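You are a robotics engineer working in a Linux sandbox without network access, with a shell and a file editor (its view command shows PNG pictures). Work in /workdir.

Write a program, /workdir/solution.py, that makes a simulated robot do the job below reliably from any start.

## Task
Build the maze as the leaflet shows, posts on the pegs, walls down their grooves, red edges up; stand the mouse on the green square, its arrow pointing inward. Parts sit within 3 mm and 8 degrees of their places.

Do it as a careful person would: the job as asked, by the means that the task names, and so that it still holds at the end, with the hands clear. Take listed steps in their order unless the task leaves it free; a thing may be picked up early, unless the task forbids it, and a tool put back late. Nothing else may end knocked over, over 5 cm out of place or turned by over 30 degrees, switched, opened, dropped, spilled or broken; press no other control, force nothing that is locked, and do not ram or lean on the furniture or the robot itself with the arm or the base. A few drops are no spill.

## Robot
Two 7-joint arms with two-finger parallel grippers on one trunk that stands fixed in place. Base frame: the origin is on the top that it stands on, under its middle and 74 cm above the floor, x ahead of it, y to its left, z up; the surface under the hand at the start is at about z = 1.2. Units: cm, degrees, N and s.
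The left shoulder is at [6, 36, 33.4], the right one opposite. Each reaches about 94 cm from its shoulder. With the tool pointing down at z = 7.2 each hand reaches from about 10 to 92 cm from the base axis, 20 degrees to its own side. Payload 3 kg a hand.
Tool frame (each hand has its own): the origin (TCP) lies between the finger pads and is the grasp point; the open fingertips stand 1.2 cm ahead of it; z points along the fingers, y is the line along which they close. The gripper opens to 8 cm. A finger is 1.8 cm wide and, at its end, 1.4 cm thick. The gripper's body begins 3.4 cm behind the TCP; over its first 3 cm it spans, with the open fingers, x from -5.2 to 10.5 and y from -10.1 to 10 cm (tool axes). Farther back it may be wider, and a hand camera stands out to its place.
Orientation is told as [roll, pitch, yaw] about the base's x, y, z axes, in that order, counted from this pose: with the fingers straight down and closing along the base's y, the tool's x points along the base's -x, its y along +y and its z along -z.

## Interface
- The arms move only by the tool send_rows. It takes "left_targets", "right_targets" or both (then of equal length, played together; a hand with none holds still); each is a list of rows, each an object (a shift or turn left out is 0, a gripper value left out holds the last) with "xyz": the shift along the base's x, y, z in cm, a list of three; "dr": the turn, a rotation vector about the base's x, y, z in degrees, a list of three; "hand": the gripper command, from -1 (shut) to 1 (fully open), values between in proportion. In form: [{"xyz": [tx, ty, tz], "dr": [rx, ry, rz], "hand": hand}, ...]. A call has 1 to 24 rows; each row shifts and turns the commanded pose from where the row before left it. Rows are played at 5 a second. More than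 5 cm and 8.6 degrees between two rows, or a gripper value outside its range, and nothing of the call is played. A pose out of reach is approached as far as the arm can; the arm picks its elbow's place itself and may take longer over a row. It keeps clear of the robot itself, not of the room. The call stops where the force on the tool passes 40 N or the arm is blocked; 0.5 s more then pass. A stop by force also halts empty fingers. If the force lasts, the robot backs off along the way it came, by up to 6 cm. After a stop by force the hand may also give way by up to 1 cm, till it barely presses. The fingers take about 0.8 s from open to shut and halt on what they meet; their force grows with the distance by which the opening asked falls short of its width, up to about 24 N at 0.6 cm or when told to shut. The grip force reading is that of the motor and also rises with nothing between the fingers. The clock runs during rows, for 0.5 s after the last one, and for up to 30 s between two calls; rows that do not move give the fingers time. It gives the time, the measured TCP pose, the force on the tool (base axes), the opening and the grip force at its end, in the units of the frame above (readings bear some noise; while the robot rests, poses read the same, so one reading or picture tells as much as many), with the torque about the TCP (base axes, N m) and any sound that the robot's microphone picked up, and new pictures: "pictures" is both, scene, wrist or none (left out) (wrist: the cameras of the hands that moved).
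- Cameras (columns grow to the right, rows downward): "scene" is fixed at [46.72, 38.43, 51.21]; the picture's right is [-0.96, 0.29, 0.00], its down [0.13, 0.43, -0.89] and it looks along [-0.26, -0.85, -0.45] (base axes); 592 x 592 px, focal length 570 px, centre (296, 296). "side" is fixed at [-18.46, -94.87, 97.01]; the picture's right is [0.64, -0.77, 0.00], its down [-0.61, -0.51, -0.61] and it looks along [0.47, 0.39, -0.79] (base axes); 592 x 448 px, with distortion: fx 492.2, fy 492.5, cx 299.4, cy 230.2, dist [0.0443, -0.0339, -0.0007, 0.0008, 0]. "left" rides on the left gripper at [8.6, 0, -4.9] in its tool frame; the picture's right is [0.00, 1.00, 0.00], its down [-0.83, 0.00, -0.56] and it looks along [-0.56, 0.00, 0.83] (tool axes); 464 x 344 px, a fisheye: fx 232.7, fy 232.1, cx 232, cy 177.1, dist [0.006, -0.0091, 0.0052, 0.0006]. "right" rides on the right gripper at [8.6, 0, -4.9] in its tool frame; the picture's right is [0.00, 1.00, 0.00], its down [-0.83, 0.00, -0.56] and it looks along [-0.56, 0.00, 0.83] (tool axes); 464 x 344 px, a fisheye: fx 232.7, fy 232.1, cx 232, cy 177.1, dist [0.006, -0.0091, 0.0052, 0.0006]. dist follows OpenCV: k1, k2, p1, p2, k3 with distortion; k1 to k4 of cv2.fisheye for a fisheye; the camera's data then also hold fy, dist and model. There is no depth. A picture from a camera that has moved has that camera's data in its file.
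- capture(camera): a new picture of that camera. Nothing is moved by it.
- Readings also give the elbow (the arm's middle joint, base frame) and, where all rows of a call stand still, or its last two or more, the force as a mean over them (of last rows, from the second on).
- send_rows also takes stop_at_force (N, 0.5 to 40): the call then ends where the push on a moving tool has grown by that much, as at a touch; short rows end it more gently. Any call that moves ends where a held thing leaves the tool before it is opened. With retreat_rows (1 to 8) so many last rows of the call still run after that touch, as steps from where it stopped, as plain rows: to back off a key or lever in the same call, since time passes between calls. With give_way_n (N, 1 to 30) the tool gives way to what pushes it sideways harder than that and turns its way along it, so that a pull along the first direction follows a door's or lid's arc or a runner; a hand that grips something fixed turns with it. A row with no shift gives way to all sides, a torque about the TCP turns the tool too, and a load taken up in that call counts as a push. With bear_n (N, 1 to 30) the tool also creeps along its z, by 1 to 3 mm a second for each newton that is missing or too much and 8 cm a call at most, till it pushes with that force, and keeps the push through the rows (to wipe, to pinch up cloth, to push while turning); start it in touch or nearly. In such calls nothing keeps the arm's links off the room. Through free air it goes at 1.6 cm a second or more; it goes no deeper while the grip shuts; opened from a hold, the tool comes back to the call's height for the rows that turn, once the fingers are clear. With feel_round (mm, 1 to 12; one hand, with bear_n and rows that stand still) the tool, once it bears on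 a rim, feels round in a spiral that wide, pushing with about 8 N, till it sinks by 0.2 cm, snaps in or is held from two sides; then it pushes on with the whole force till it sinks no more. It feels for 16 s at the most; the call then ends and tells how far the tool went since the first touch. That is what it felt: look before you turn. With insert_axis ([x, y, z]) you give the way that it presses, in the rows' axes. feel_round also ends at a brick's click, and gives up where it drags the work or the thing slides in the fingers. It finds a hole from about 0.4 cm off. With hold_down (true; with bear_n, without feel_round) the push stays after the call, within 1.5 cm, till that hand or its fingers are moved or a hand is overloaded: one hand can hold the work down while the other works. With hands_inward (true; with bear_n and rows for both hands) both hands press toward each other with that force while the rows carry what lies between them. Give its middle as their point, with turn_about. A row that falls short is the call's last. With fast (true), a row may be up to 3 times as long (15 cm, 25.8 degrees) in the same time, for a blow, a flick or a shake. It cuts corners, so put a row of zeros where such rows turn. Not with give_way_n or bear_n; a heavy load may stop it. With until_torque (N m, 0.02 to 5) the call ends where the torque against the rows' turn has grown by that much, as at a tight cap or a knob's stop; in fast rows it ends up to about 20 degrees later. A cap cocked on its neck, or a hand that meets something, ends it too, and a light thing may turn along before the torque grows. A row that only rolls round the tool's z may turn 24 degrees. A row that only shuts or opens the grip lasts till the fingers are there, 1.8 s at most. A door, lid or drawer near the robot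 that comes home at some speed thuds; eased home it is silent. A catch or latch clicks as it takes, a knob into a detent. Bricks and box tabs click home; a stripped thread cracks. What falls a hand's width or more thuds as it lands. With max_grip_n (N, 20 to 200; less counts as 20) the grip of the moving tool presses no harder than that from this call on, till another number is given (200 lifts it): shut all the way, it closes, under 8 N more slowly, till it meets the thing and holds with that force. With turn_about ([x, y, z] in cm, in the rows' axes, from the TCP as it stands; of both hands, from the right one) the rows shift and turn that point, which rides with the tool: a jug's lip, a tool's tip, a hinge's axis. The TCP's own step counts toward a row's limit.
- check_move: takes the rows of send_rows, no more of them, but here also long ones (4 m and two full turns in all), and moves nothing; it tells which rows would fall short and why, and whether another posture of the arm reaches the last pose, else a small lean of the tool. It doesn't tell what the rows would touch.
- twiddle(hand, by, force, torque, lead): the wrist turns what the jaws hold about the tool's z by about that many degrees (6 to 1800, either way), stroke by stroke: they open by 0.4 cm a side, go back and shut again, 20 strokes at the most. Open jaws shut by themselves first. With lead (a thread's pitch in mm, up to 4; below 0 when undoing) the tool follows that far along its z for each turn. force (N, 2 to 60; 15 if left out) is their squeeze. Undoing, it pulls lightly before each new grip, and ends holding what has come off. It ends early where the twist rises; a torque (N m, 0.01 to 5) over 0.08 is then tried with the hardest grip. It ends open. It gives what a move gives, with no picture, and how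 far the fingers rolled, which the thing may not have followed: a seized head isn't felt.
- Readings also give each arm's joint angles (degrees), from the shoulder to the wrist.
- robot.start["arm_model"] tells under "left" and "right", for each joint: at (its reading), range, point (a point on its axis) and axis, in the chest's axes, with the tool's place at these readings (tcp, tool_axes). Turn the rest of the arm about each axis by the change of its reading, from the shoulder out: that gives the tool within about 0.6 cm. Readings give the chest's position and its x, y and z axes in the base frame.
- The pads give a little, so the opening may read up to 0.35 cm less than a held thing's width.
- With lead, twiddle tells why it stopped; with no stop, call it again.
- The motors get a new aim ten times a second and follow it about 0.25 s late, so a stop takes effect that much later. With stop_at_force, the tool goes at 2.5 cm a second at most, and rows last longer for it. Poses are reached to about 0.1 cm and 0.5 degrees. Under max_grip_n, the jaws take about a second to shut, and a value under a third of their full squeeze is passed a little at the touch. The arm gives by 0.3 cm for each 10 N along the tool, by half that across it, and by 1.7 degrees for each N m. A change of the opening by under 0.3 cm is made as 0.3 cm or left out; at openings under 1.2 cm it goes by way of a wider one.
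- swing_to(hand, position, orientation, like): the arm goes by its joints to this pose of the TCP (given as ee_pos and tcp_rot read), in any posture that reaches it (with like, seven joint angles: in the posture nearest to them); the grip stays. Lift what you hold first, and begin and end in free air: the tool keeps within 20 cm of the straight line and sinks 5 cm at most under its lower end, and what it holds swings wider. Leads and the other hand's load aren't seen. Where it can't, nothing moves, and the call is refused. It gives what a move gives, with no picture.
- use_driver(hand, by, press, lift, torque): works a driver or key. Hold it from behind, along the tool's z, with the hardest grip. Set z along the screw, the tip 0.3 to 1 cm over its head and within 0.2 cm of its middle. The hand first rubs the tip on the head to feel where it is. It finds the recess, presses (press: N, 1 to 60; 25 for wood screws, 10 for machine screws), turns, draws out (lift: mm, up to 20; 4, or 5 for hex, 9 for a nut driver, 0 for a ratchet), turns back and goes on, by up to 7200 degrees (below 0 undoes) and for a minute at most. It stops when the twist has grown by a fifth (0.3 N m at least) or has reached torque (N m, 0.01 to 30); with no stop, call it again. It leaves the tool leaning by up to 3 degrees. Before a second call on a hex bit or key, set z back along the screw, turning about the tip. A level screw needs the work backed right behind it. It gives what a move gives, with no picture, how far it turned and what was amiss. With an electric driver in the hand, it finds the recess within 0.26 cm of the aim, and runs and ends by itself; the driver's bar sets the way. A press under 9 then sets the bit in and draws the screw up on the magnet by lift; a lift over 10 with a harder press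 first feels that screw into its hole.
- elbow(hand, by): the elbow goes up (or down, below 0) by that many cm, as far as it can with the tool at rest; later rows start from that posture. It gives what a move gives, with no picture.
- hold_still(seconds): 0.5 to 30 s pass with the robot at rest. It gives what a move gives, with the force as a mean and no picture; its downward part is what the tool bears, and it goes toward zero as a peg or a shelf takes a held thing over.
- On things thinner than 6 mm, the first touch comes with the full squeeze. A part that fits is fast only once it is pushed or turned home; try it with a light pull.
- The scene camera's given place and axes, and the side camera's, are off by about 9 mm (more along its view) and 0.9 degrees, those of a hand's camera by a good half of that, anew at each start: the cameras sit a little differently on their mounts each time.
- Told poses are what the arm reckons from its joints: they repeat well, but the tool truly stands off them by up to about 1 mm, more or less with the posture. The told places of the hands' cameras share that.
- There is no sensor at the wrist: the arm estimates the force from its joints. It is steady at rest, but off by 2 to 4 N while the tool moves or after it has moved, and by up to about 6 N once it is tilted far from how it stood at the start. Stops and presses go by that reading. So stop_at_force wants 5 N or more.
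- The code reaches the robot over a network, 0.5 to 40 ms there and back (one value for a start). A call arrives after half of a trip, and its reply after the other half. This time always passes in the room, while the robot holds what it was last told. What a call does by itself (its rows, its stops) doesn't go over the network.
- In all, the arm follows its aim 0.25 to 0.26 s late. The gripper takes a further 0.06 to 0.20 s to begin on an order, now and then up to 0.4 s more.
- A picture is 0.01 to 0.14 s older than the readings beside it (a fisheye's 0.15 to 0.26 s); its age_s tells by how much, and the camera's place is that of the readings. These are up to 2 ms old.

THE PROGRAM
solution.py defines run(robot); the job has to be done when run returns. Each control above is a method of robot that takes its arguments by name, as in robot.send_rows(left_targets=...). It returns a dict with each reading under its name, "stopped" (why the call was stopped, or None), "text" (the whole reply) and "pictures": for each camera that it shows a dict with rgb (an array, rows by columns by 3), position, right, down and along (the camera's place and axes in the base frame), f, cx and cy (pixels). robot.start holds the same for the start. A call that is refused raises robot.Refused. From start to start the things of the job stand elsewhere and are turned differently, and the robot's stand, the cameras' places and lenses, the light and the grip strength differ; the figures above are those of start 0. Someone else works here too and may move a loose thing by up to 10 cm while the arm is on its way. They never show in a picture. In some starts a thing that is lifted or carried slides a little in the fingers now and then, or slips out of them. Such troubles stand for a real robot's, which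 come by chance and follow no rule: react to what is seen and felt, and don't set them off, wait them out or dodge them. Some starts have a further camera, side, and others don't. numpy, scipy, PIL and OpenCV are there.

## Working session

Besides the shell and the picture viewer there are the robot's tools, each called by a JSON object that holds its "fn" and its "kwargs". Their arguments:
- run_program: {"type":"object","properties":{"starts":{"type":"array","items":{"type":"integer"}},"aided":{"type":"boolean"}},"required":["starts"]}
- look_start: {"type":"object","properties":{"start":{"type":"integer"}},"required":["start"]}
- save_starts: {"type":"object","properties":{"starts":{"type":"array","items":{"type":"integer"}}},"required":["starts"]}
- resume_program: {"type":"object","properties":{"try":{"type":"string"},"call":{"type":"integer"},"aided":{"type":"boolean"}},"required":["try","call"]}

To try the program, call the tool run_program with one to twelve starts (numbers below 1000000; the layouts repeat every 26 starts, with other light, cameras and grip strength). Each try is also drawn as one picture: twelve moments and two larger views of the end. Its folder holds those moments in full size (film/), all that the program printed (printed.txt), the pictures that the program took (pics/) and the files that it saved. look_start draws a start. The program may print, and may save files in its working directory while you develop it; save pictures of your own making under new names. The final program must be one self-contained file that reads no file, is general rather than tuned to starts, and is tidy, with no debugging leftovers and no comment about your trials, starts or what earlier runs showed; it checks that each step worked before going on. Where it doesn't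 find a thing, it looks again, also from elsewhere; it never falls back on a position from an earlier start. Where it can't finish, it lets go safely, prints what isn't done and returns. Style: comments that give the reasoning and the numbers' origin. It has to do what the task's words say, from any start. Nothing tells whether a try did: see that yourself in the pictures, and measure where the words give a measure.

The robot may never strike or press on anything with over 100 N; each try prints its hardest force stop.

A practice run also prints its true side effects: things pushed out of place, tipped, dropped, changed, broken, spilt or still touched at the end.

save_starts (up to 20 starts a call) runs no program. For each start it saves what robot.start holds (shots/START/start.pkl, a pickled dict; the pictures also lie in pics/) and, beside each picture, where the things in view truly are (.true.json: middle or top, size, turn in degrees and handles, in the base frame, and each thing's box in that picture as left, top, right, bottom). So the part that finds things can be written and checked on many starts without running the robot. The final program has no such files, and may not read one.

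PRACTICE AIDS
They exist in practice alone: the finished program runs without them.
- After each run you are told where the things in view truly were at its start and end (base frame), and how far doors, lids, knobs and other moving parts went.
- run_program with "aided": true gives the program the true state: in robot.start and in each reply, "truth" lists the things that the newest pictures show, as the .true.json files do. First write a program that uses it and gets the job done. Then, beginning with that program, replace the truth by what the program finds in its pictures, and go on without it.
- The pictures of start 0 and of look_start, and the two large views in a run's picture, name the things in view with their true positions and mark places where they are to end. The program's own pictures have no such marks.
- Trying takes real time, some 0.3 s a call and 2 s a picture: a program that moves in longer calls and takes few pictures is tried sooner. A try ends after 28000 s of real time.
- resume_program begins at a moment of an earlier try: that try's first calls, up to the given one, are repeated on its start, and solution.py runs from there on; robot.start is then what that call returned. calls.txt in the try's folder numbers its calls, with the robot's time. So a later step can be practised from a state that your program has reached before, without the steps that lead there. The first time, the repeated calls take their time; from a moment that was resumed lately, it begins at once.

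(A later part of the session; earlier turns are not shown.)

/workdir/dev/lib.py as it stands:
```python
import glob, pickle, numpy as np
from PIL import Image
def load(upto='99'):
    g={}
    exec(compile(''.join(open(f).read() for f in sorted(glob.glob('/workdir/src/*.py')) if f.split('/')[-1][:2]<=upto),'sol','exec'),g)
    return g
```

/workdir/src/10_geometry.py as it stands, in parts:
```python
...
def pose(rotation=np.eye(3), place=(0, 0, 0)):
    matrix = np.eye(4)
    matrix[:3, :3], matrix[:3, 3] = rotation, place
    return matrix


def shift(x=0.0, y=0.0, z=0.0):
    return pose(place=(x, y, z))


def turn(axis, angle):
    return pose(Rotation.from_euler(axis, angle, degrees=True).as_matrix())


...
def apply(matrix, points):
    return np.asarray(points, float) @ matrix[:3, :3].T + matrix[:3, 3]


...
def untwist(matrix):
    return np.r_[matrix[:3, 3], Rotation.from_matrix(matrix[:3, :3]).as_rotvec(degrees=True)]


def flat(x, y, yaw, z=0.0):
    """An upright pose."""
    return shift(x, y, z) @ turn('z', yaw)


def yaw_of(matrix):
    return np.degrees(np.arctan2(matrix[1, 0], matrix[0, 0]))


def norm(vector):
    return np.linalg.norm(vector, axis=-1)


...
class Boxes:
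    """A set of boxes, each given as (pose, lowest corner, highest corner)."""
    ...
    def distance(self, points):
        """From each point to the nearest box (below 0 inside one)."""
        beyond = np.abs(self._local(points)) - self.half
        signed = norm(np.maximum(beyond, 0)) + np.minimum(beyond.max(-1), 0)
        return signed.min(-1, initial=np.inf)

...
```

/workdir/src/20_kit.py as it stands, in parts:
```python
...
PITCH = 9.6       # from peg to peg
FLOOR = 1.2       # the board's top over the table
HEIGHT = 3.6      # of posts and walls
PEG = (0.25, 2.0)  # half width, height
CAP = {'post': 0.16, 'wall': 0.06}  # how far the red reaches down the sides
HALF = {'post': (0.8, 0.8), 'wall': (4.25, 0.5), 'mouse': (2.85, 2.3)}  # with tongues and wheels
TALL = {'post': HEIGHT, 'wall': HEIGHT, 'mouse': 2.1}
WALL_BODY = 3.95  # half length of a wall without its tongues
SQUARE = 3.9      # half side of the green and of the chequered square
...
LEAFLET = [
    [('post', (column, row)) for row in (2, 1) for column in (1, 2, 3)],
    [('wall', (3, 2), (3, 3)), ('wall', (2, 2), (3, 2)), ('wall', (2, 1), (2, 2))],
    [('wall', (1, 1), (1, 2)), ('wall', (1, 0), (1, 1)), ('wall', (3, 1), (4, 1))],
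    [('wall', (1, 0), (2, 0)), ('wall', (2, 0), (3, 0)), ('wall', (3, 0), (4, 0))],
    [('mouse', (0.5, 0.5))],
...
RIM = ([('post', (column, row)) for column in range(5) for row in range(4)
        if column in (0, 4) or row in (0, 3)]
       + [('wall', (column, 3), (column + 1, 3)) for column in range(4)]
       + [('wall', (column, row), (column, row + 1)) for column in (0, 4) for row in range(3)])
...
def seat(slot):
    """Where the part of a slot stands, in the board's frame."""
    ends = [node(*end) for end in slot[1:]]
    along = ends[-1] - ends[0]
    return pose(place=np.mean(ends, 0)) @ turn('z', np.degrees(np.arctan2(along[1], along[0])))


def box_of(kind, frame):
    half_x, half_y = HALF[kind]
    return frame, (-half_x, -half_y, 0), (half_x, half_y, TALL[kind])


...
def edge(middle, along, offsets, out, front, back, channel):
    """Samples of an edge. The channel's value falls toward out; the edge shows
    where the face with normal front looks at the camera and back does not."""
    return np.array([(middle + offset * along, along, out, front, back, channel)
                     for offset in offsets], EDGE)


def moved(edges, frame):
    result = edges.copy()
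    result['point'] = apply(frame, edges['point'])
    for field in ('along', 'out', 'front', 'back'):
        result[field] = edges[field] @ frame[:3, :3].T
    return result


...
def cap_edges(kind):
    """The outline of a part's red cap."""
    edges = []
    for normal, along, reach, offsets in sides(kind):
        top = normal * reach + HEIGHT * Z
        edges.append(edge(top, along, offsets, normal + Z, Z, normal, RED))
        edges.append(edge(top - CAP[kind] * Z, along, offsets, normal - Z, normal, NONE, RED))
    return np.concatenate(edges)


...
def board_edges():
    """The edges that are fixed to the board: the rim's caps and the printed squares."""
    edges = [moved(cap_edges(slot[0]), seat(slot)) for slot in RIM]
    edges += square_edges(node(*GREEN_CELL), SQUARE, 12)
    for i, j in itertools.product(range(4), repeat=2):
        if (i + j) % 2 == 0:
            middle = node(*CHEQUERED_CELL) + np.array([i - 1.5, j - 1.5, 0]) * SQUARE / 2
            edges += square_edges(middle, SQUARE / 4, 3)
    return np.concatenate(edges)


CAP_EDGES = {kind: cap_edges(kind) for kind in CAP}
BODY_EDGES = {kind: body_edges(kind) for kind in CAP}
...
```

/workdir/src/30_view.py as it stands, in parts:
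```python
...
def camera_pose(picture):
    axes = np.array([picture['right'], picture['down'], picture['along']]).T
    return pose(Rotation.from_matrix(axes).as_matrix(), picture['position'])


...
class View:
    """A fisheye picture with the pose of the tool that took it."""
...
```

View /workdir/view/a.png

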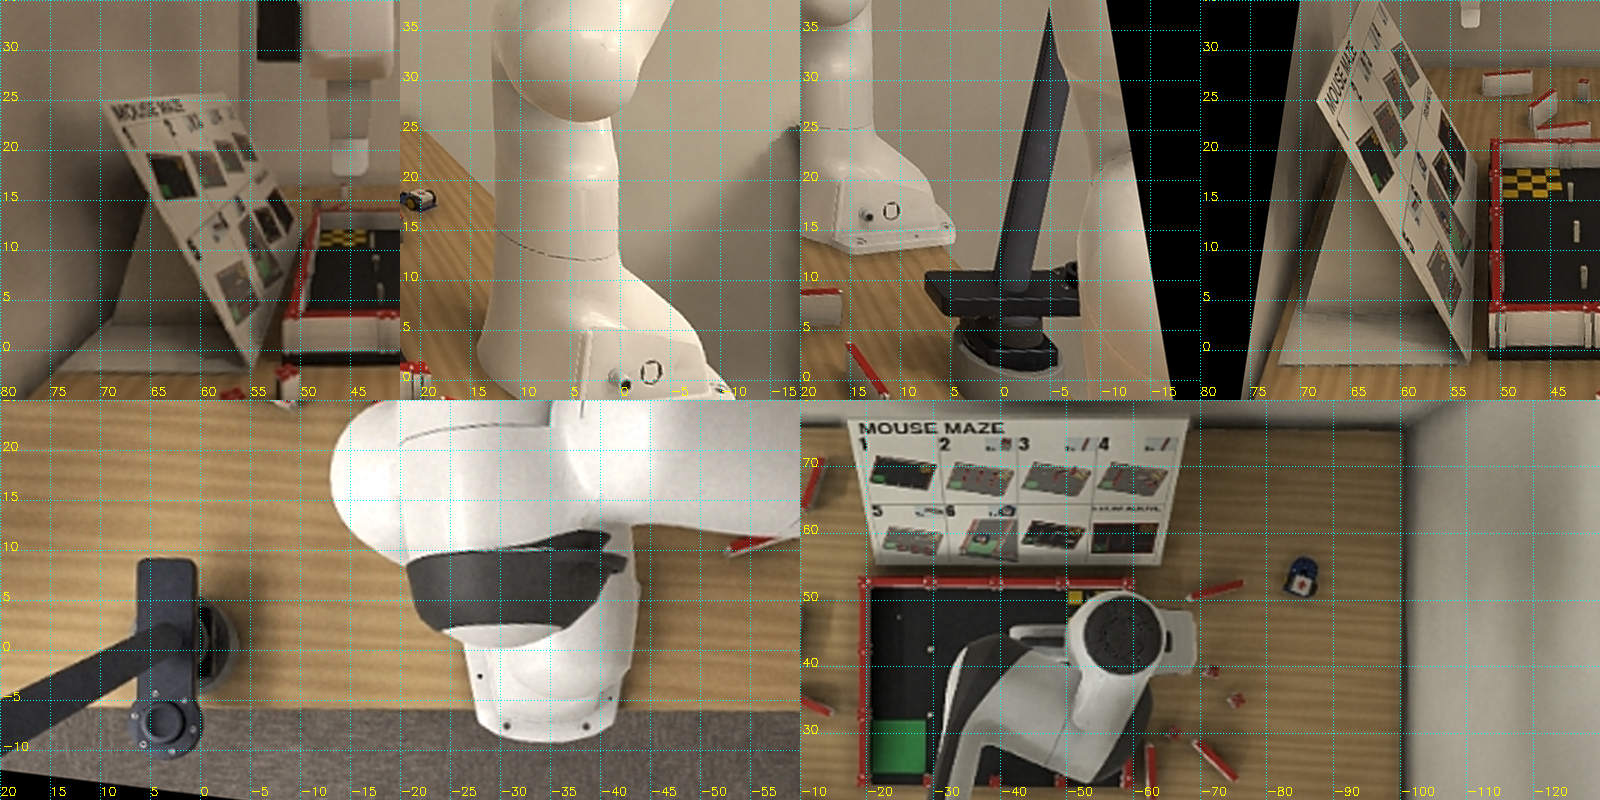

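```bash
cd /workdir && python3 - <<'E'
s=open('src/20_kit.py').read()
s=s.replace("CAP = {'post': 0.16, 'wall': 0.06}  # how far the red reaches down the sides\n","CAP = 0.16        # how far the red reaches down the sides\n")
s=s.replace("WALL_BODY = 3.95 ","WALL_BODY = 3.9  ").replace("CAP[kind] * Z","CAP * Z").replace("for kind in CAP}","for kind in ('post', 'wall')}")
s=s.replace("""    edges = [moved(cap_edges(slot[0]), seat(slot)) for slot in RIM]
""","""    edges = []
    for slot in RIM:
        cap = moved(cap_edges(slot[0]), seat(slot))
        neighbours = Boxes(box_of(other[0], seat(other)) for other in RIM if other != slot)
        edges.append(cap[neighbours.distance(cap['point']) > 0.11])
""")
open('src/20_kit.py','w').write(s)
E
cat > src/40_arm.py <<'E'


# ---------------------------------------------------------------------------
# An arm: its joints, its shape and its moves
# ---------------------------------------------------------------------------

class Failed(Exception):
    """A step did not work; the text says which."""


def about(axis, angles):
    """Rotation matrices about y or z for an array of angles in radians."""
    cos, sin, zero = np.cos(angles), np.sin(angles), np.zeros_like(angles)
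    rows = ([cos, -sin, zero, sin, cos, zero, zero, zero, zero + 1] if axis == 'z' else
            [cos, zero, sin, zero, zero + 1, zero, -sin, zero, cos])
    return np.stack(rows, -1).reshape(-1, 3, 3)


def balls(xs, ys, zs, radius):
    return [(x, y, z, radius) for x in xs for y in ys for z in zs]


# The hand as balls (x, y, z, radius) in the tool's frame, from pictures of one hand by the other.
HAND = np.array(
    balls((-1.9, 1.9), np.linspace(-9.7, 9.7, 11), (-3.8,), 0.4)   # the body's lower edges
    + balls((0,), np.linspace(-8, 8, 7), (-5.7, -8.6), 2.3)        # the body
    + balls((-5.1,), (-1.2, 1.2), (-4.7, -7.8), 0.4)               # the box on its back
    + [(9.3, 0, -6.2, 2.2), (5.5, 0, -7.6, 1.2)]                   # the camera on its stalk
    + [(0, 0, -13.5, 4.6), (0, -6.3, -13.5, 2.6), (0, 0, -19, 4.6), (0, 0, -23, 4.6)])  # the wrist


def finger_balls(opening):
    result = []
    for sign in (1, -1):
        for z, thick in ((1.0, 0.2), (1.0, 1.2), (-0.6, 0.2), (-0.6, 1.2), (-1.6, 1.8), (-2.6, 2.35)):
            result += balls((-0.7, 0, 0.7), (sign * (opening / 2 + thick),), (z,), 0.2)
    return np.array(result)


def part_balls(kind, frame):
    """A held part as balls; frame is its pose in the tool's frame."""
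    (half_x, half_y), radius = HALF[kind], 0.3
    result = np.array(balls(np.linspace(radius - half_x, half_x - radius, 2 + int(half_x)),
                            (radius - half_y, half_y - radius), (radius, TALL[kind] - radius), radius))
    result[:, :3] = apply(frame, result[:, :3])
    return result


class Arm:
    # Link lengths, as robot.start['arm_model'] tells them: shoulder to elbow, the
    # elbow's offset, elbow to wrist, the wrist's offset, wrist to TCP.
    UPPER, CROOK, FORE, OFFSET, HAND_LENGTH = 31.6, 8.25, 38.4, 8.8, 20.7
    # The balls of links(): wrist (2), forearm (4), elbow (3), upper arm (2), shoulder (2).
    LINK_RADII = np.array([4.8, 4.5, 3.5, 3.5, 6, 6, 5.7, 5.7, 5.7, 6, 6, 5.8, 5.8])

    def __init__(self, robot, side):
        self.robot, self.side, self.reading = robot, side, robot.start
        model = robot.start['arm_model'][side]
        self.shoulder = np.add(robot.start['chest position'], model['point'][0])
        self.range = np.array(model['range'])
        # The left arm counts its joints 1, 3, 5 and 7 the other way round.
        self.sense = np.where(np.arange(7) % 2, 1, np.sign(model['axis'][0][2]))
        self.told_mount = inv(self.tool) @ camera_pose(robot.start['pictures'][side])
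        self.mount = self.told_mount  # until the camera is calibrated
        self.held = None              # (kind, pose in the tool's frame)

    # -- readings --

    @property
    def tool(self):
        return (pose(place=self.reading[self.side + '_ee_pos'])
                @ turn('xyz', self.reading[self.side + '_tcp_rot']) @ DOWN)

    @property
    def joints(self):
        return np.array(self.reading[self.side + '_joint angles'])

    @property
    def opening(self):
        return self.reading[self.side + '_grip_width']

    # -- kinematics --

    def links(self, postures):
        """For rows of joint angles: the tool's poses and the middles of the links' balls."""
        q = np.radians(np.atleast_2d(postures) * self.sense).T
        root = about('z', q[0])
        upper = root @ about('y', q[1]) @ about('z', q[2])
        fore = upper @ about('y', q[3])
        wrist = fore @ about('z', q[4])
        hand = wrist @ about('y', q[5])
        elbow = self.shoulder + upper @ [self.CROOK, 0, self.UPPER]
        centre = elbow + fore @ [-self.CROOK, 0, self.FORE]
        tools = np.tile(np.eye(4), (q.shape[1], 1, 1))
        tools[:, :3, :3] = hand @ about('z', q[6])
        tools[:, :3, 3] = centre + hand @ [-self.OFFSET, 0, self.HAND_LENGTH]
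        middles = ([centre + wrist @ at for at in ([0, 0, 0], [0, 7, 0], [0, 8, -9], [0, 6, -16], [0, 0, -24], [0, 0, -32])]
                   + [elbow + upper @ [0, y, 0] for y in (0, -5.5, 5.5)]
                   + [self.shoulder + upper @ [0, 0, z] for z in (22, 12)]
                   + [self.shoulder + root @ [0, y, 0] for y in (-7, 7)])
        return tools, np.stack(middles, 1)

    def postures(self, tool):
        """All postures that reach a pose, one for each degree of joint 7 and each branch."""
        q7 = np.radians(np.arange(*self.range[6]) * self.sense[6])
        hand = tool[:3, :3] @ about('z', -q7)
        back = np.einsum('nji,nj->ni', hand, self.shoulder - tool[:3, 3]) + [-self.OFFSET, 0, self.HAND_LENGTH]
        upper, fore = np.hypot(self.CROOK, self.UPPER), np.hypot(self.CROOK, self.FORE)
        found = []
        with np.errstate(invalid='ignore'):
            # The distance from wrist to shoulder sets the elbow, its direction joints 5 and 6.
            q4 = (np.arccos((norm(back) ** 2 - upper ** 2 - fore ** 2) / (2 * upper * fore))
                  + np.arctan2(self.CROOK, self.UPPER) + np.arctan2(self.CROOK, self.FORE))
            seen = -(about('y', -q4) @ [self.CROOK, 0, self.UPPER] + [-self.CROOK, 0, self.FORE])
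            lean = np.arcsin(-back[:, 1] / seen[:, 0])
            for q5, side in itertools.product((lean, np.pi - lean), (1, -1)):
                q6 = np.arctan2(seen[:, 0] * np.cos(q5), seen[:, 2]) - np.arctan2(back[:, 0], back[:, 2])
                rest = hand @ about('y', -q6) @ about('z', -q5) @ about('y', -q4)
                found.append(np.c_[np.arctan2(side * rest[:, 1, 2], side * rest[:, 0, 2]), side * np.arccos(rest[:, 2, 2]),
                                   np.arctan2(side * rest[:, 2, 1], -side * rest[:, 2, 0]), q4, q5, q6, q7])
            found = np.degrees(np.vstack(found)) * self.sense
            found[:, :6] = (found[:, :6] + 180) % 360 - 180
            # The elbow is straight at 27 degrees.
            return found[(self.play(found).min(1) > 1.5) & (found[:, 3] > 35)]

    def play(self, postures):
        """How far each joint is from its ends."""
        return np.minimum(postures - self.range[:, 0], self.range[:, 1] - postures)

    # -- moves --

    def rows_to(self, target, stride):
        """Rows along the straight line from the measured pose to target."""
        tool = self.tool
        way, swing = target[:3, 3] - tool[:3, 3], untwist(target @ inv(tool))[3:]
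        count = int(np.ceil(max(norm(way) / stride, norm(swing) / min(8, 5 * stride), 1)))
        return [{'xyz': (way / count).tolist(), 'dr': (swing / count).tolist()}] * count

    def play_rows(self, rows, **options):
        for first in range(0, len(rows), 24):
            self.reading = self.robot.send_rows(**{self.side + '_targets': rows[first:first + 24]}, **options)
            log('rows', self) #DEV
            if self.reading['stopped']:
                return False
        return True

    def can_reach(self, *targets):
        """Whether the robot itself finds the straight moves through these poses clear."""
        rows, last = [], self.tool
        for target in targets:
            rows.append({'xyz': (target[:3, 3] - last[:3, 3]).tolist(), 'dr': untwist(target @ inv(last))[3:].tolist()})
            last = target
        text = self.robot.check_move(**{self.side + '_targets': rows})['text']
        if 'short' in text: note('check_move:', text) #DEV
        return 'short' not in text

    def move(self, target, stride=2.0, **options):
        """A straight move; tells whether it got there."""
        return (self.play_rows(self.rows_to(target, stride), **options)
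                and norm(self.tool[:3, 3] - target[:3, 3]) < 0.5)

    def settle(self, target, within=0.015):
        """Moves on till the readings meet target: a single move leaves up to 0.1 cm and 0.5 degrees."""
        for _ in range(6):
            if norm(self.tool[:3, 3] - target[:3, 3]) < within and norm(untwist(inv(self.tool) @ target)[3:]) < 10 * within:
                break
            if not self.move(target, 1.0):
                raise Failed('the hand was held up in free air')

    def swing(self, posture):
        tool = self.links(posture)[0][0]
        angles = Rotation.from_matrix((tool @ DOWN)[:3, :3]).as_euler('xyz', degrees=True)
        try:
            self.reading = self.robot.swing_to(hand=self.side, position=tool[:3, 3].tolist(),
                                               orientation=angles.tolist(), like=list(map(float, posture)))
        except self.robot.Refused as refusal:
            raise Failed(f'the {self.side} arm refused a swing: {refusal}')
        log('swing %s' % np.round(posture - self.joints), self) #DEV
        if self.reading['stopped'] or norm(self.tool[:3, 3] - tool[:3, 3]) > 1:
            raise Failed(f'the {self.side} arm was stopped in a swing: {self.reading["stopped"]}')

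    def jaws(self, opening):
        self.play_rows([{'hand': float(np.clip(opening / 4 - 1, -1, 1))}])

    def look(self):
        """A picture at rest: it is up to 0.26 s old, and the arm follows its aim as late."""
        self.reading = self.robot.hold_still(seconds=0.5)
        picture = self.robot.capture(camera=self.side)['pictures'][self.side]
        view = View(picture, camera_pose(picture) @ inv(self.told_mount), self.mount, self.opening)
        keep(view, picture, self) #DEV
        return view
E
cat > src/50_room.py <<'E'


# ---------------------------------------------------------------------------
# What is in the way, and ways round it
# ---------------------------------------------------------------------------

# The robot's camera mast (foot, clamp and leaning pole) and the back of an arm's base.
MAST = [(np.eye(4), (-5, -5, 0), (5, 5, 5)), (np.eye(4), (-10, -3, 5), (8, 3, 9)),
        (shift(z=9) @ turn('y', -10), (-2.5, -2.5, 0), (2.5, 2.5, 90))]
BASE_BACK = (-15.5, -9.5, 0), (-4, 9.5, 7)
# The board is screwed to a bench that stands in a corner of the room.
BENCH_BACK, BENCH_END = 39.0, -62.0  # from the board's middle
# The leaflet leans back by 30 degrees; its frame lies in the middle of its lower edge.
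LEAFLET_LEAN, LEAFLET_HALF, LEAFLET_LENGTH = 30.0, 21.5, 30.0
LEAFLET_FOOT = 18.0  # behind the board's middle, give or take a few cm


class Loose:
    """A part that is not built in yet."""

    def __init__(self, kind, frame):
        self.kind, self.frame = kind, frame


class Room:
    """What is known to be where."""

    def __init__(self, arms):
        self.arms = arms
        self.board = None
        self.leaflet = None
        self.built = {}  # slot: its part's pose in the board's frame
        self.loose = []

    def things(self, without=None):
        """The board and all parts as boxes."""
        if self.board is None:
            return []
        half_x, half_y = 1.5 * PITCH + 1, 2 * PITCH + 1
        boxes = [(self.board, (-half_x, -half_y, 0), (half_x, half_y, FLOOR))]
        boxes += [box_of(slot[0], self.board @ seat(slot)) for slot in RIM + list(self.built) if slot != without]
        boxes += [(self.board @ seat(slot), (-PEG[0], -PEG[0], 0), (PEG[0], PEG[0], PEG[1])) for slot in LEAFLET[0]]
        return boxes + [box_of(part.kind, part.frame) for part in self.loose if part is not without]

    def easel(self):
        """The leaflet's stand as a box; as wide as it may be while its place is not known."""
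        frame, half = self.leaflet, LEAFLET_HALF
        if frame is None:
            frame, half = ((shift(x=52), 200) if self.board is None else
                           (self.board @ shift(x=LEAFLET_FOOT - 1), LEAFLET_HALF + 6))
        return frame @ turn('y', LEAFLET_LEAN), (0, -half, 0), (16, half, LEAFLET_LENGTH)

    def parked(self, arm):
        """A high posture, turned to the arm's own side as far as the room's wall lets it."""
        options = np.array([[q1, -25, 0, 120, 0, 85, np.clip(q1, -45, 0)] for q1 in range(-70, 1, 10)], float)
        end = -50 if self.board is None else self.board[1, 3] + BENCH_END
        return options[np.argmax(arm.links(options)[0][:, 1, 3] > end + 15)]


class Space:
    """The free space of one arm, with the other in a given posture.

    Gaps are what is left beyond a margin: 1 cm to the robot itself, the room's
    walls and the leaflet (whose shapes are known to about half of that)."""
    MARGIN = 1.0

    def __init__(self, room, arm, other_posture, without=None):
        self.room, self.arm = room, arm
        other = next(each for each in room.arms if each is not arm)
        tools, middles = other.links(other_posture)
        self.other = (np.vstack([middles[0], apply(tools[0], [(0, -6, -5), (0, 6, -5), (9, 0, -6), (0, 0, -14), (0, 0, -22)])]),
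                      np.r_[Arm.LINK_RADII, 7, 7, 3, 7, 5])
        self.fixed = Boxes(MAST + [room.easel()] + [(shift(*each.shoulder[:2]), *BASE_BACK) for each in room.arms])
        self.things = Boxes(room.things(without))

    def _gap(self, points, radii):
        gap = np.minimum(self.fixed.distance(points), (norm(points[..., None, :] - self.other[0]) - self.other[1]).min(-1))
        for arm in self.room.arms:
            # An arm's base is a column of 5.7 cm radius that widens to 7.5 cm at its foot.
            across = norm(points[..., :2] - arm.shoulder[:2]) - np.maximum(7.5 - 0.2 * points[..., 2], 5.7)
            over = points[..., 2] - arm.shoulder[2]
            gap = np.minimum(gap, np.where(over > 0, np.hypot(np.maximum(across, 0), over), across))
        if self.room.board is not None:
            x, y = self.room.board[:2, 3]
            gap = np.minimum(gap, np.minimum(x + BENCH_BACK - points[..., 0], points[..., 1] - y - BENCH_END))
        return (gap - radii).min(-1) - self.MARGIN

    def hand_gaps(self, tools, shape):
        """For poses of the tool: the gaps of these balls to the big things, and to the table and the parts."""
        points = np.einsum('nij,kj->nki', tools[:, :3, :3], shape[:, :3]) + tools[:, None, :3, 3]
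        low = points[..., 2] - shape[:, 3]
        near = low < FLOOR + HEIGHT + 4
        low[near] = np.minimum(low, 4)[near].clip(max=self.things.distance(points[near]) - np.broadcast_to(shape[:, 3], near.shape)[near])
        return self._gap(points, shape[:, 3]), low.min(-1)

    def link_gaps(self, postures):
        """The gaps of the arm's links, and of its wrist and hand to its own shoulder."""
        tools, middles = self.arm.links(postures)
        radii = Arm.LINK_RADII
        gap = np.minimum(self._gap(middles[:, :10], radii[:10]), (middles[:, :10, 2] - radii[:10]).min(1) - 7)
        hand = np.einsum('nij,kj->nki', tools[:, :3, :3], HAND[-24:, :3]) + tools[:, None, :3, 3]
        front, front_radii = np.concatenate([middles[:, :3], hand], 1), np.r_[radii[:3], HAND[-24:, 3]]
        own = norm(front[:, :, None] - middles[:, None, 10:]) - front_radii[:, None] - radii[10:]
        return np.minimum(gap, own.min((1, 2)) - self.MARGIN)

    def postures(self, tool):
        """The clear postures at a pose, and how awkward each is (about 1 for each fault)."""
        postures = self.arm.postures(tool)
        gap = self.link_gaps(postures) if len(postures) else np.zeros(0)
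        postures, gap = postures[gap > 0], gap[gap > 0]
        middles = self.arm.links(postures)[1]
        plane = np.cross(middles[:, 0] - self.arm.shoulder, Z)
        elbow_out = np.abs(((middles[:, 6] - self.arm.shoulder) * plane).sum(1)) / norm(plane)
        return postures, ((np.maximum(1 - self.arm.play(postures) / 15, 0) ** 2).sum(1) + elbow_out / 40
                          + np.maximum(1 - gap / 3, 0) + np.maximum(55 - postures[:, 3], 0) / 15
                          + np.maximum(30 - middles[:, 6, 2], 0) / 5 + (np.abs(postures[:, 4]) > 120))

    def descent(self, tools, shape, least=0.15):
        """For a line of poses from the lowest up: how awkward they are, and the
        postures at the highest from which the arm can follow them, best first."""
        big, small = self.hand_gaps(np.array(tools), shape)
        if big.min() < 0 or small.min() < least:
            return np.inf, []
        postures, cost = self.postures(tools[0])
        for tool in tools[1:]:
            if not len(postures):
                return np.inf, []
            higher, higher_cost = self.postures(tool)
            change = np.abs(higher[:, None] - postures).max(-1)
            total = np.where(change < 30, np.maximum(cost, higher_cost[:, None]) + change / 100, np.inf).min(1)
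            postures, cost = higher[total < np.inf], total[total < np.inf]
        if not len(postures):
            return np.inf, []
        order = np.argsort(cost)
        order = order[cost[order] < cost.min() + 0.5]
        return cost.min() + max(1 - big.min() / 2, 0) + max(1 - small.min() / 0.6, 0), postures[order]

    def route(self, start, goal, shape):
        """Postures through which the arm swings clear from start to goal, or None.

        swing_to goes straight by the joints as long as the tool keeps within 20 cm of
        its line and sinks less than 5 cm, so longer legs are cut in halves."""
        def gaps(postures):
            big, small = self.hand_gaps(self.arm.links(postures)[0], shape)
            return np.minimum(big, self.link_gaps(postures)), small

        def line(first, last):
            return np.linspace(first, last, 3 + int(np.abs(last - first).max() / 3))

        def clear(first, last):
            big, small = gaps(line(first, last))
            return big.min() > min(ends[0].min(), 2) - 0.3 and small.min() > min(ends[1].min(), 3) - 0.3

        def legs(first, last):
            places = self.arm.links(line(first, last))[0][:, :3, 3]
            astray = norm(places - np.linspace(places[0], places[-1], len(places))).max()
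            if astray < 16 and places[:, 2].min() > min(places[0, 2], places[-1, 2]) - 3:
                return [last]
            return legs(first, (first + last) / 2) + legs((first + last) / 2, last)

        ends = gaps(np.array([start, goal]))
        if clear(start, goal):
            return legs(start, goal)
        dice = np.random.default_rng(0)
        for spread, count in itertools.product((8, 16, 30, 50), (1, 2)):
            for _ in range(40):
                vias = np.linspace(start, goal, count + 2)[1:-1] + dice.normal(0, spread, 7) + dice.normal(0, spread / 2, (count, 7))
                path = [start, *np.clip(vias, self.arm.range[:, 0] + 8, self.arm.range[:, 1] - 8), goal]
                if np.min(path, 0)[3] > 35 and gaps(np.array(path[1:-1]))[0].min() > 1 and all(map(clear, path, path[1:])):
                    return sum(map(legs, path, path[1:]), [])
        return None
E
cat > dev/feas.py <<'E'
import sys; sys.path.insert(0,'dev')
from lib import *; from truth import *
import time
G=load('50'); globals().update(G)
class Rb: pass
def world(i):
    r=Rb(); r.start=pickle.load(open(f'shots/{i}/start.pkl','rb'))
    arms=[Arm(r,'right'),Arm(r,'left')]; room=Room(arms)
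    room.board=flat(35.2,YC[i],0); room.leaflet=room.board@shift(18)
    room.loose=[Loose(k,flat(x,y,a+(90 if k=='mouse' else 0))) for k,x,y,a in things(i)]
    return room,arms
WID={'post':1.6,'wall':1.0,'mouse':2.6}
def grips(kind,level):
    out=[]
    tilts=[(0,12,24,-10),(0,12,24,36,48,-10,-22),(0,20,40,-15)][level]
    offs=[0] if kind!='wall' else [(0,1.8,-1.8),(0,1.8,-1.8,3,-3),(0,3,-3)][level]
    mis=[(0,0)] if level<2 else [(r,y) for r in (0,15,-15,26,-26) for y in (0,20,-20,40,-40)]
    for t in tilts:
        for o in offs:
            for r,y in mis:
                out.append((abs(t)/40+abs(o)/4+abs(r)/15+abs(y)/20,(t,o,r,y),shift(o,0,2.8 if kind!='mouse' else 2.35)@turn('z',y)@turn('x',r)@turn('y',t)@DOWN))
    return sorted(out,key=lambda g:g[0])
def best(room,arms,kind,frame,level,without,lifts=(0,4,9),op=1.0):
    b=(np.inf,)
    for arm,other in (arms,arms[::-1]):
        if norm(frame[:2,3]-arm.shoulder[:2])>100: continue
        sp=Space(room,arm,room.parked(other),without)
        for c,name,g in grips(kind,level):
            if c>b[0]: break
            shape=np.vstack([HAND,finger_balls(WID[kind]+op+(abs(name[3])/20+abs(name[2])/20))])
            for fl in {'post':(0,90,180,270),'wall':(0,180),'mouse':(90,270)}[kind]:
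                t=frame@turn('z',fl)@g
                cc,Q=sp.descent([shift(z=h)@t for h in lifts],shape)
                if cc+c<b[0]: b=(round(cc+c,2),arm.side,name,fl,Q[0].round().tolist())
    return b
if __name__=='__main__':
    t0=time.time()
    for i in range(26):
        room,arms=world(i)
        for p in room.loose:
            for level in range(3):
                b=best(room,arms,p.kind,p.frame,level,p)
                if b[0]<np.inf: break
            if level>0 or b[0]>2.8: print(i,p.kind,p.frame[:2,3],round(yaw_of(p.frame)),'level',level,b,flush=True)
    print(time.time()-t0)
E
timeout 550 python3 dev/feas.py
```

```text
Traceback (most recent call last):
  File "/workdir/dev/feas.py", line 42, in <module>
    b=best(room,arms,p.kind,p.frame,level,p)
  File "/workdir/dev/feas.py", line 33, in best
    cc,Q=sp.descent([shift(z=h)@t for h in lifts],shape)
         ~~~~~~~~~~^^^^^^^^^^^^^^^^^^^^^^^^^^^^^^^^^^^^^
  File "sol", line 661, in descent
  File "sol", line 645, in postures
  File "sol", line 453, in postures
ValueError: einstein sum subscripts string contains too many subscripts for operand 1
```

```bash
cd /workdir && ls -la . src dev runs view | head -120 && wc -l src/*.py
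```

```text
.:
total 44
drwxr-xr-x  9 agent agent 4096 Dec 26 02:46 .
drwxr-xr-x 22 root  root  4096 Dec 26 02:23 ..
drwxr-xr-x  2 agent agent 4096 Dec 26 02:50 dev
drwxr-xr-x  2 agent agent 4096 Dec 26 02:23 pics
drwxr-xr-x  6 agent agent 4096 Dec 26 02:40 runs
drwxr-xr-x 28 agent agent 4096 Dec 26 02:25 shots
-rw-r--r--  1 agent agent 5868 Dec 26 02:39 solution.py
drwxr-xr-x  2 agent agent 4096 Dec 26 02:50 src
drwxr-xr-x  3 agent agent 4096 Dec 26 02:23 start0
drwxr-xr-x  2 agent agent 4096 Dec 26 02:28 view

dev:
total 84
drwxr-xr-x 2 agent agent 4096 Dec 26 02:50 .
drwxr-xr-x 9 agent agent 4096 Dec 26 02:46 ..
-rw-r--r-- 1 agent agent 2004 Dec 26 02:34 base.py
-rw-r--r-- 1 agent agent  943 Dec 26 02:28 cam.py
-rw-r--r-- 1 agent agent  954 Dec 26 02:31 col.py
-rw-r--r-- 1 agent agent 2145 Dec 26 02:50 feas.py
-rw-r--r-- 1 agent agent 4475 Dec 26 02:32 geo.py
-rw-r--r-- 1 agent agent 1770 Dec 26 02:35 geo2.py
-rw-r--r-- 1 agent agent 2002 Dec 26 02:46 geo3.py
-rw-r--r-- 1 agent agent 2045 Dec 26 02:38 kin.py
-rw-r--r-- 1 agent agent 1162 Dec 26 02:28 leaf.py
-rw-r--r-- 1 agent agent  234 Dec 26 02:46 lib.py
-rw-r--r-- 1 agent agent 1316 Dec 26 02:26 montage.py
-rw-r--r-- 1 agent agent  492 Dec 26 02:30 o1.py
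-rw-r--r-- 1 agent agent  802 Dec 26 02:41 o2.py
-rw-r--r-- 1 agent agent 1103 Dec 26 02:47 o3.py
-rw-r--r-- 1 agent agent  994 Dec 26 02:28 show.py
-rw-r--r-- 1 agent agent 1137 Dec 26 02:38 t1.py
-rw-r--r-- 1 agent agent  976 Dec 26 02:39 t2.py
-rw-r--r-- 1 agent agent  470 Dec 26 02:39 truth.py

runs:
total 24
drwxr-xr-x 6 agent agent 4096 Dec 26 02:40 .
drwxr-xr-x 9 agent agent 4096 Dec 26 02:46 ..
drwxr-xr-x 3 agent agent 4096 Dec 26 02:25 002_start1
drwxr-xr-x 4 agent agent 4096 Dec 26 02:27 004_start0
drwxr-xr-x 4 agent agent 4096 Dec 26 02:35 005_start0
drwxr-xr-x 4 agent agent 4096 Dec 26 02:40 006_start0

src:
total 52
drwxr-xr-x 2 agent agent 4096 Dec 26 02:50 .
drwxr-xr-x 9 agent agent 4096 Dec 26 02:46 ..
-rw-r--r-- 1 agent agent 2959 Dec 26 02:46 10_geometry.py
-rw-r--r-- 1 agent agent 5729 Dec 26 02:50 20_kit.py
-rw-r--r-- 1 agent agent 6674 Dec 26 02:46 30_view.py
-rw-r--r-- 1 agent agent 9700 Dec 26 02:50 40_arm.py
-rw-r--r-- 1 agent agent 9239 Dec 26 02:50 50_room.py

view:
total 34272
drwxr-xr-x 2 agent agent    4096 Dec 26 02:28 .
drwxr-xr-x 9 agent agent    4096 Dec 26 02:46 ..
-rw-r--r-- 1 agent agent 1385390 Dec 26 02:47 a.png
-rw-r--r-- 1 agent agent  546441 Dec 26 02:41 b.png
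-rw-r--r-- 1 agent agent 1992970 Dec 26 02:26 m_left_0.png
-rw-r--r-- 1 agent agent 1924084 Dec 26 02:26 m_left_1.png
-rw-r--r-- 1 agent agent 1573967 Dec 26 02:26 m_left_2.png
-rw-r--r-- 1 agent agent 1835257 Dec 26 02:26 m_right_0.png
-rw-r--r-- 1 agent agent 1870143 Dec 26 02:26 m_right_1.png
-rw-r--r-- 1 agent agent 1714024 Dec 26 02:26 m_right_2.png
-rw-r--r-- 1 agent agent 4051852 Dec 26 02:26 m_scene_0.png
-rw-r--r-- 1 agent agent 4274787 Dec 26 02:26 m_scene_1.png
-rw-r--r-- 1 agent agent 3940172 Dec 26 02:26 m_scene_2.png
-rw-r--r-- 1 agent agent 3362203 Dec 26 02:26 m_side_0.png
-rw-r--r-- 1 agent agent 3472349 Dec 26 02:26 m_side_1.png
-rw-r--r-- 1 agent agent 3116096 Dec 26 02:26 m_side_2.png
   89 src/10_geometry.py
  132 src/20_kit.py
  125 src/30_view.py
  191 src/40_arm.py
  171 src/50_room.py
  708 total
```

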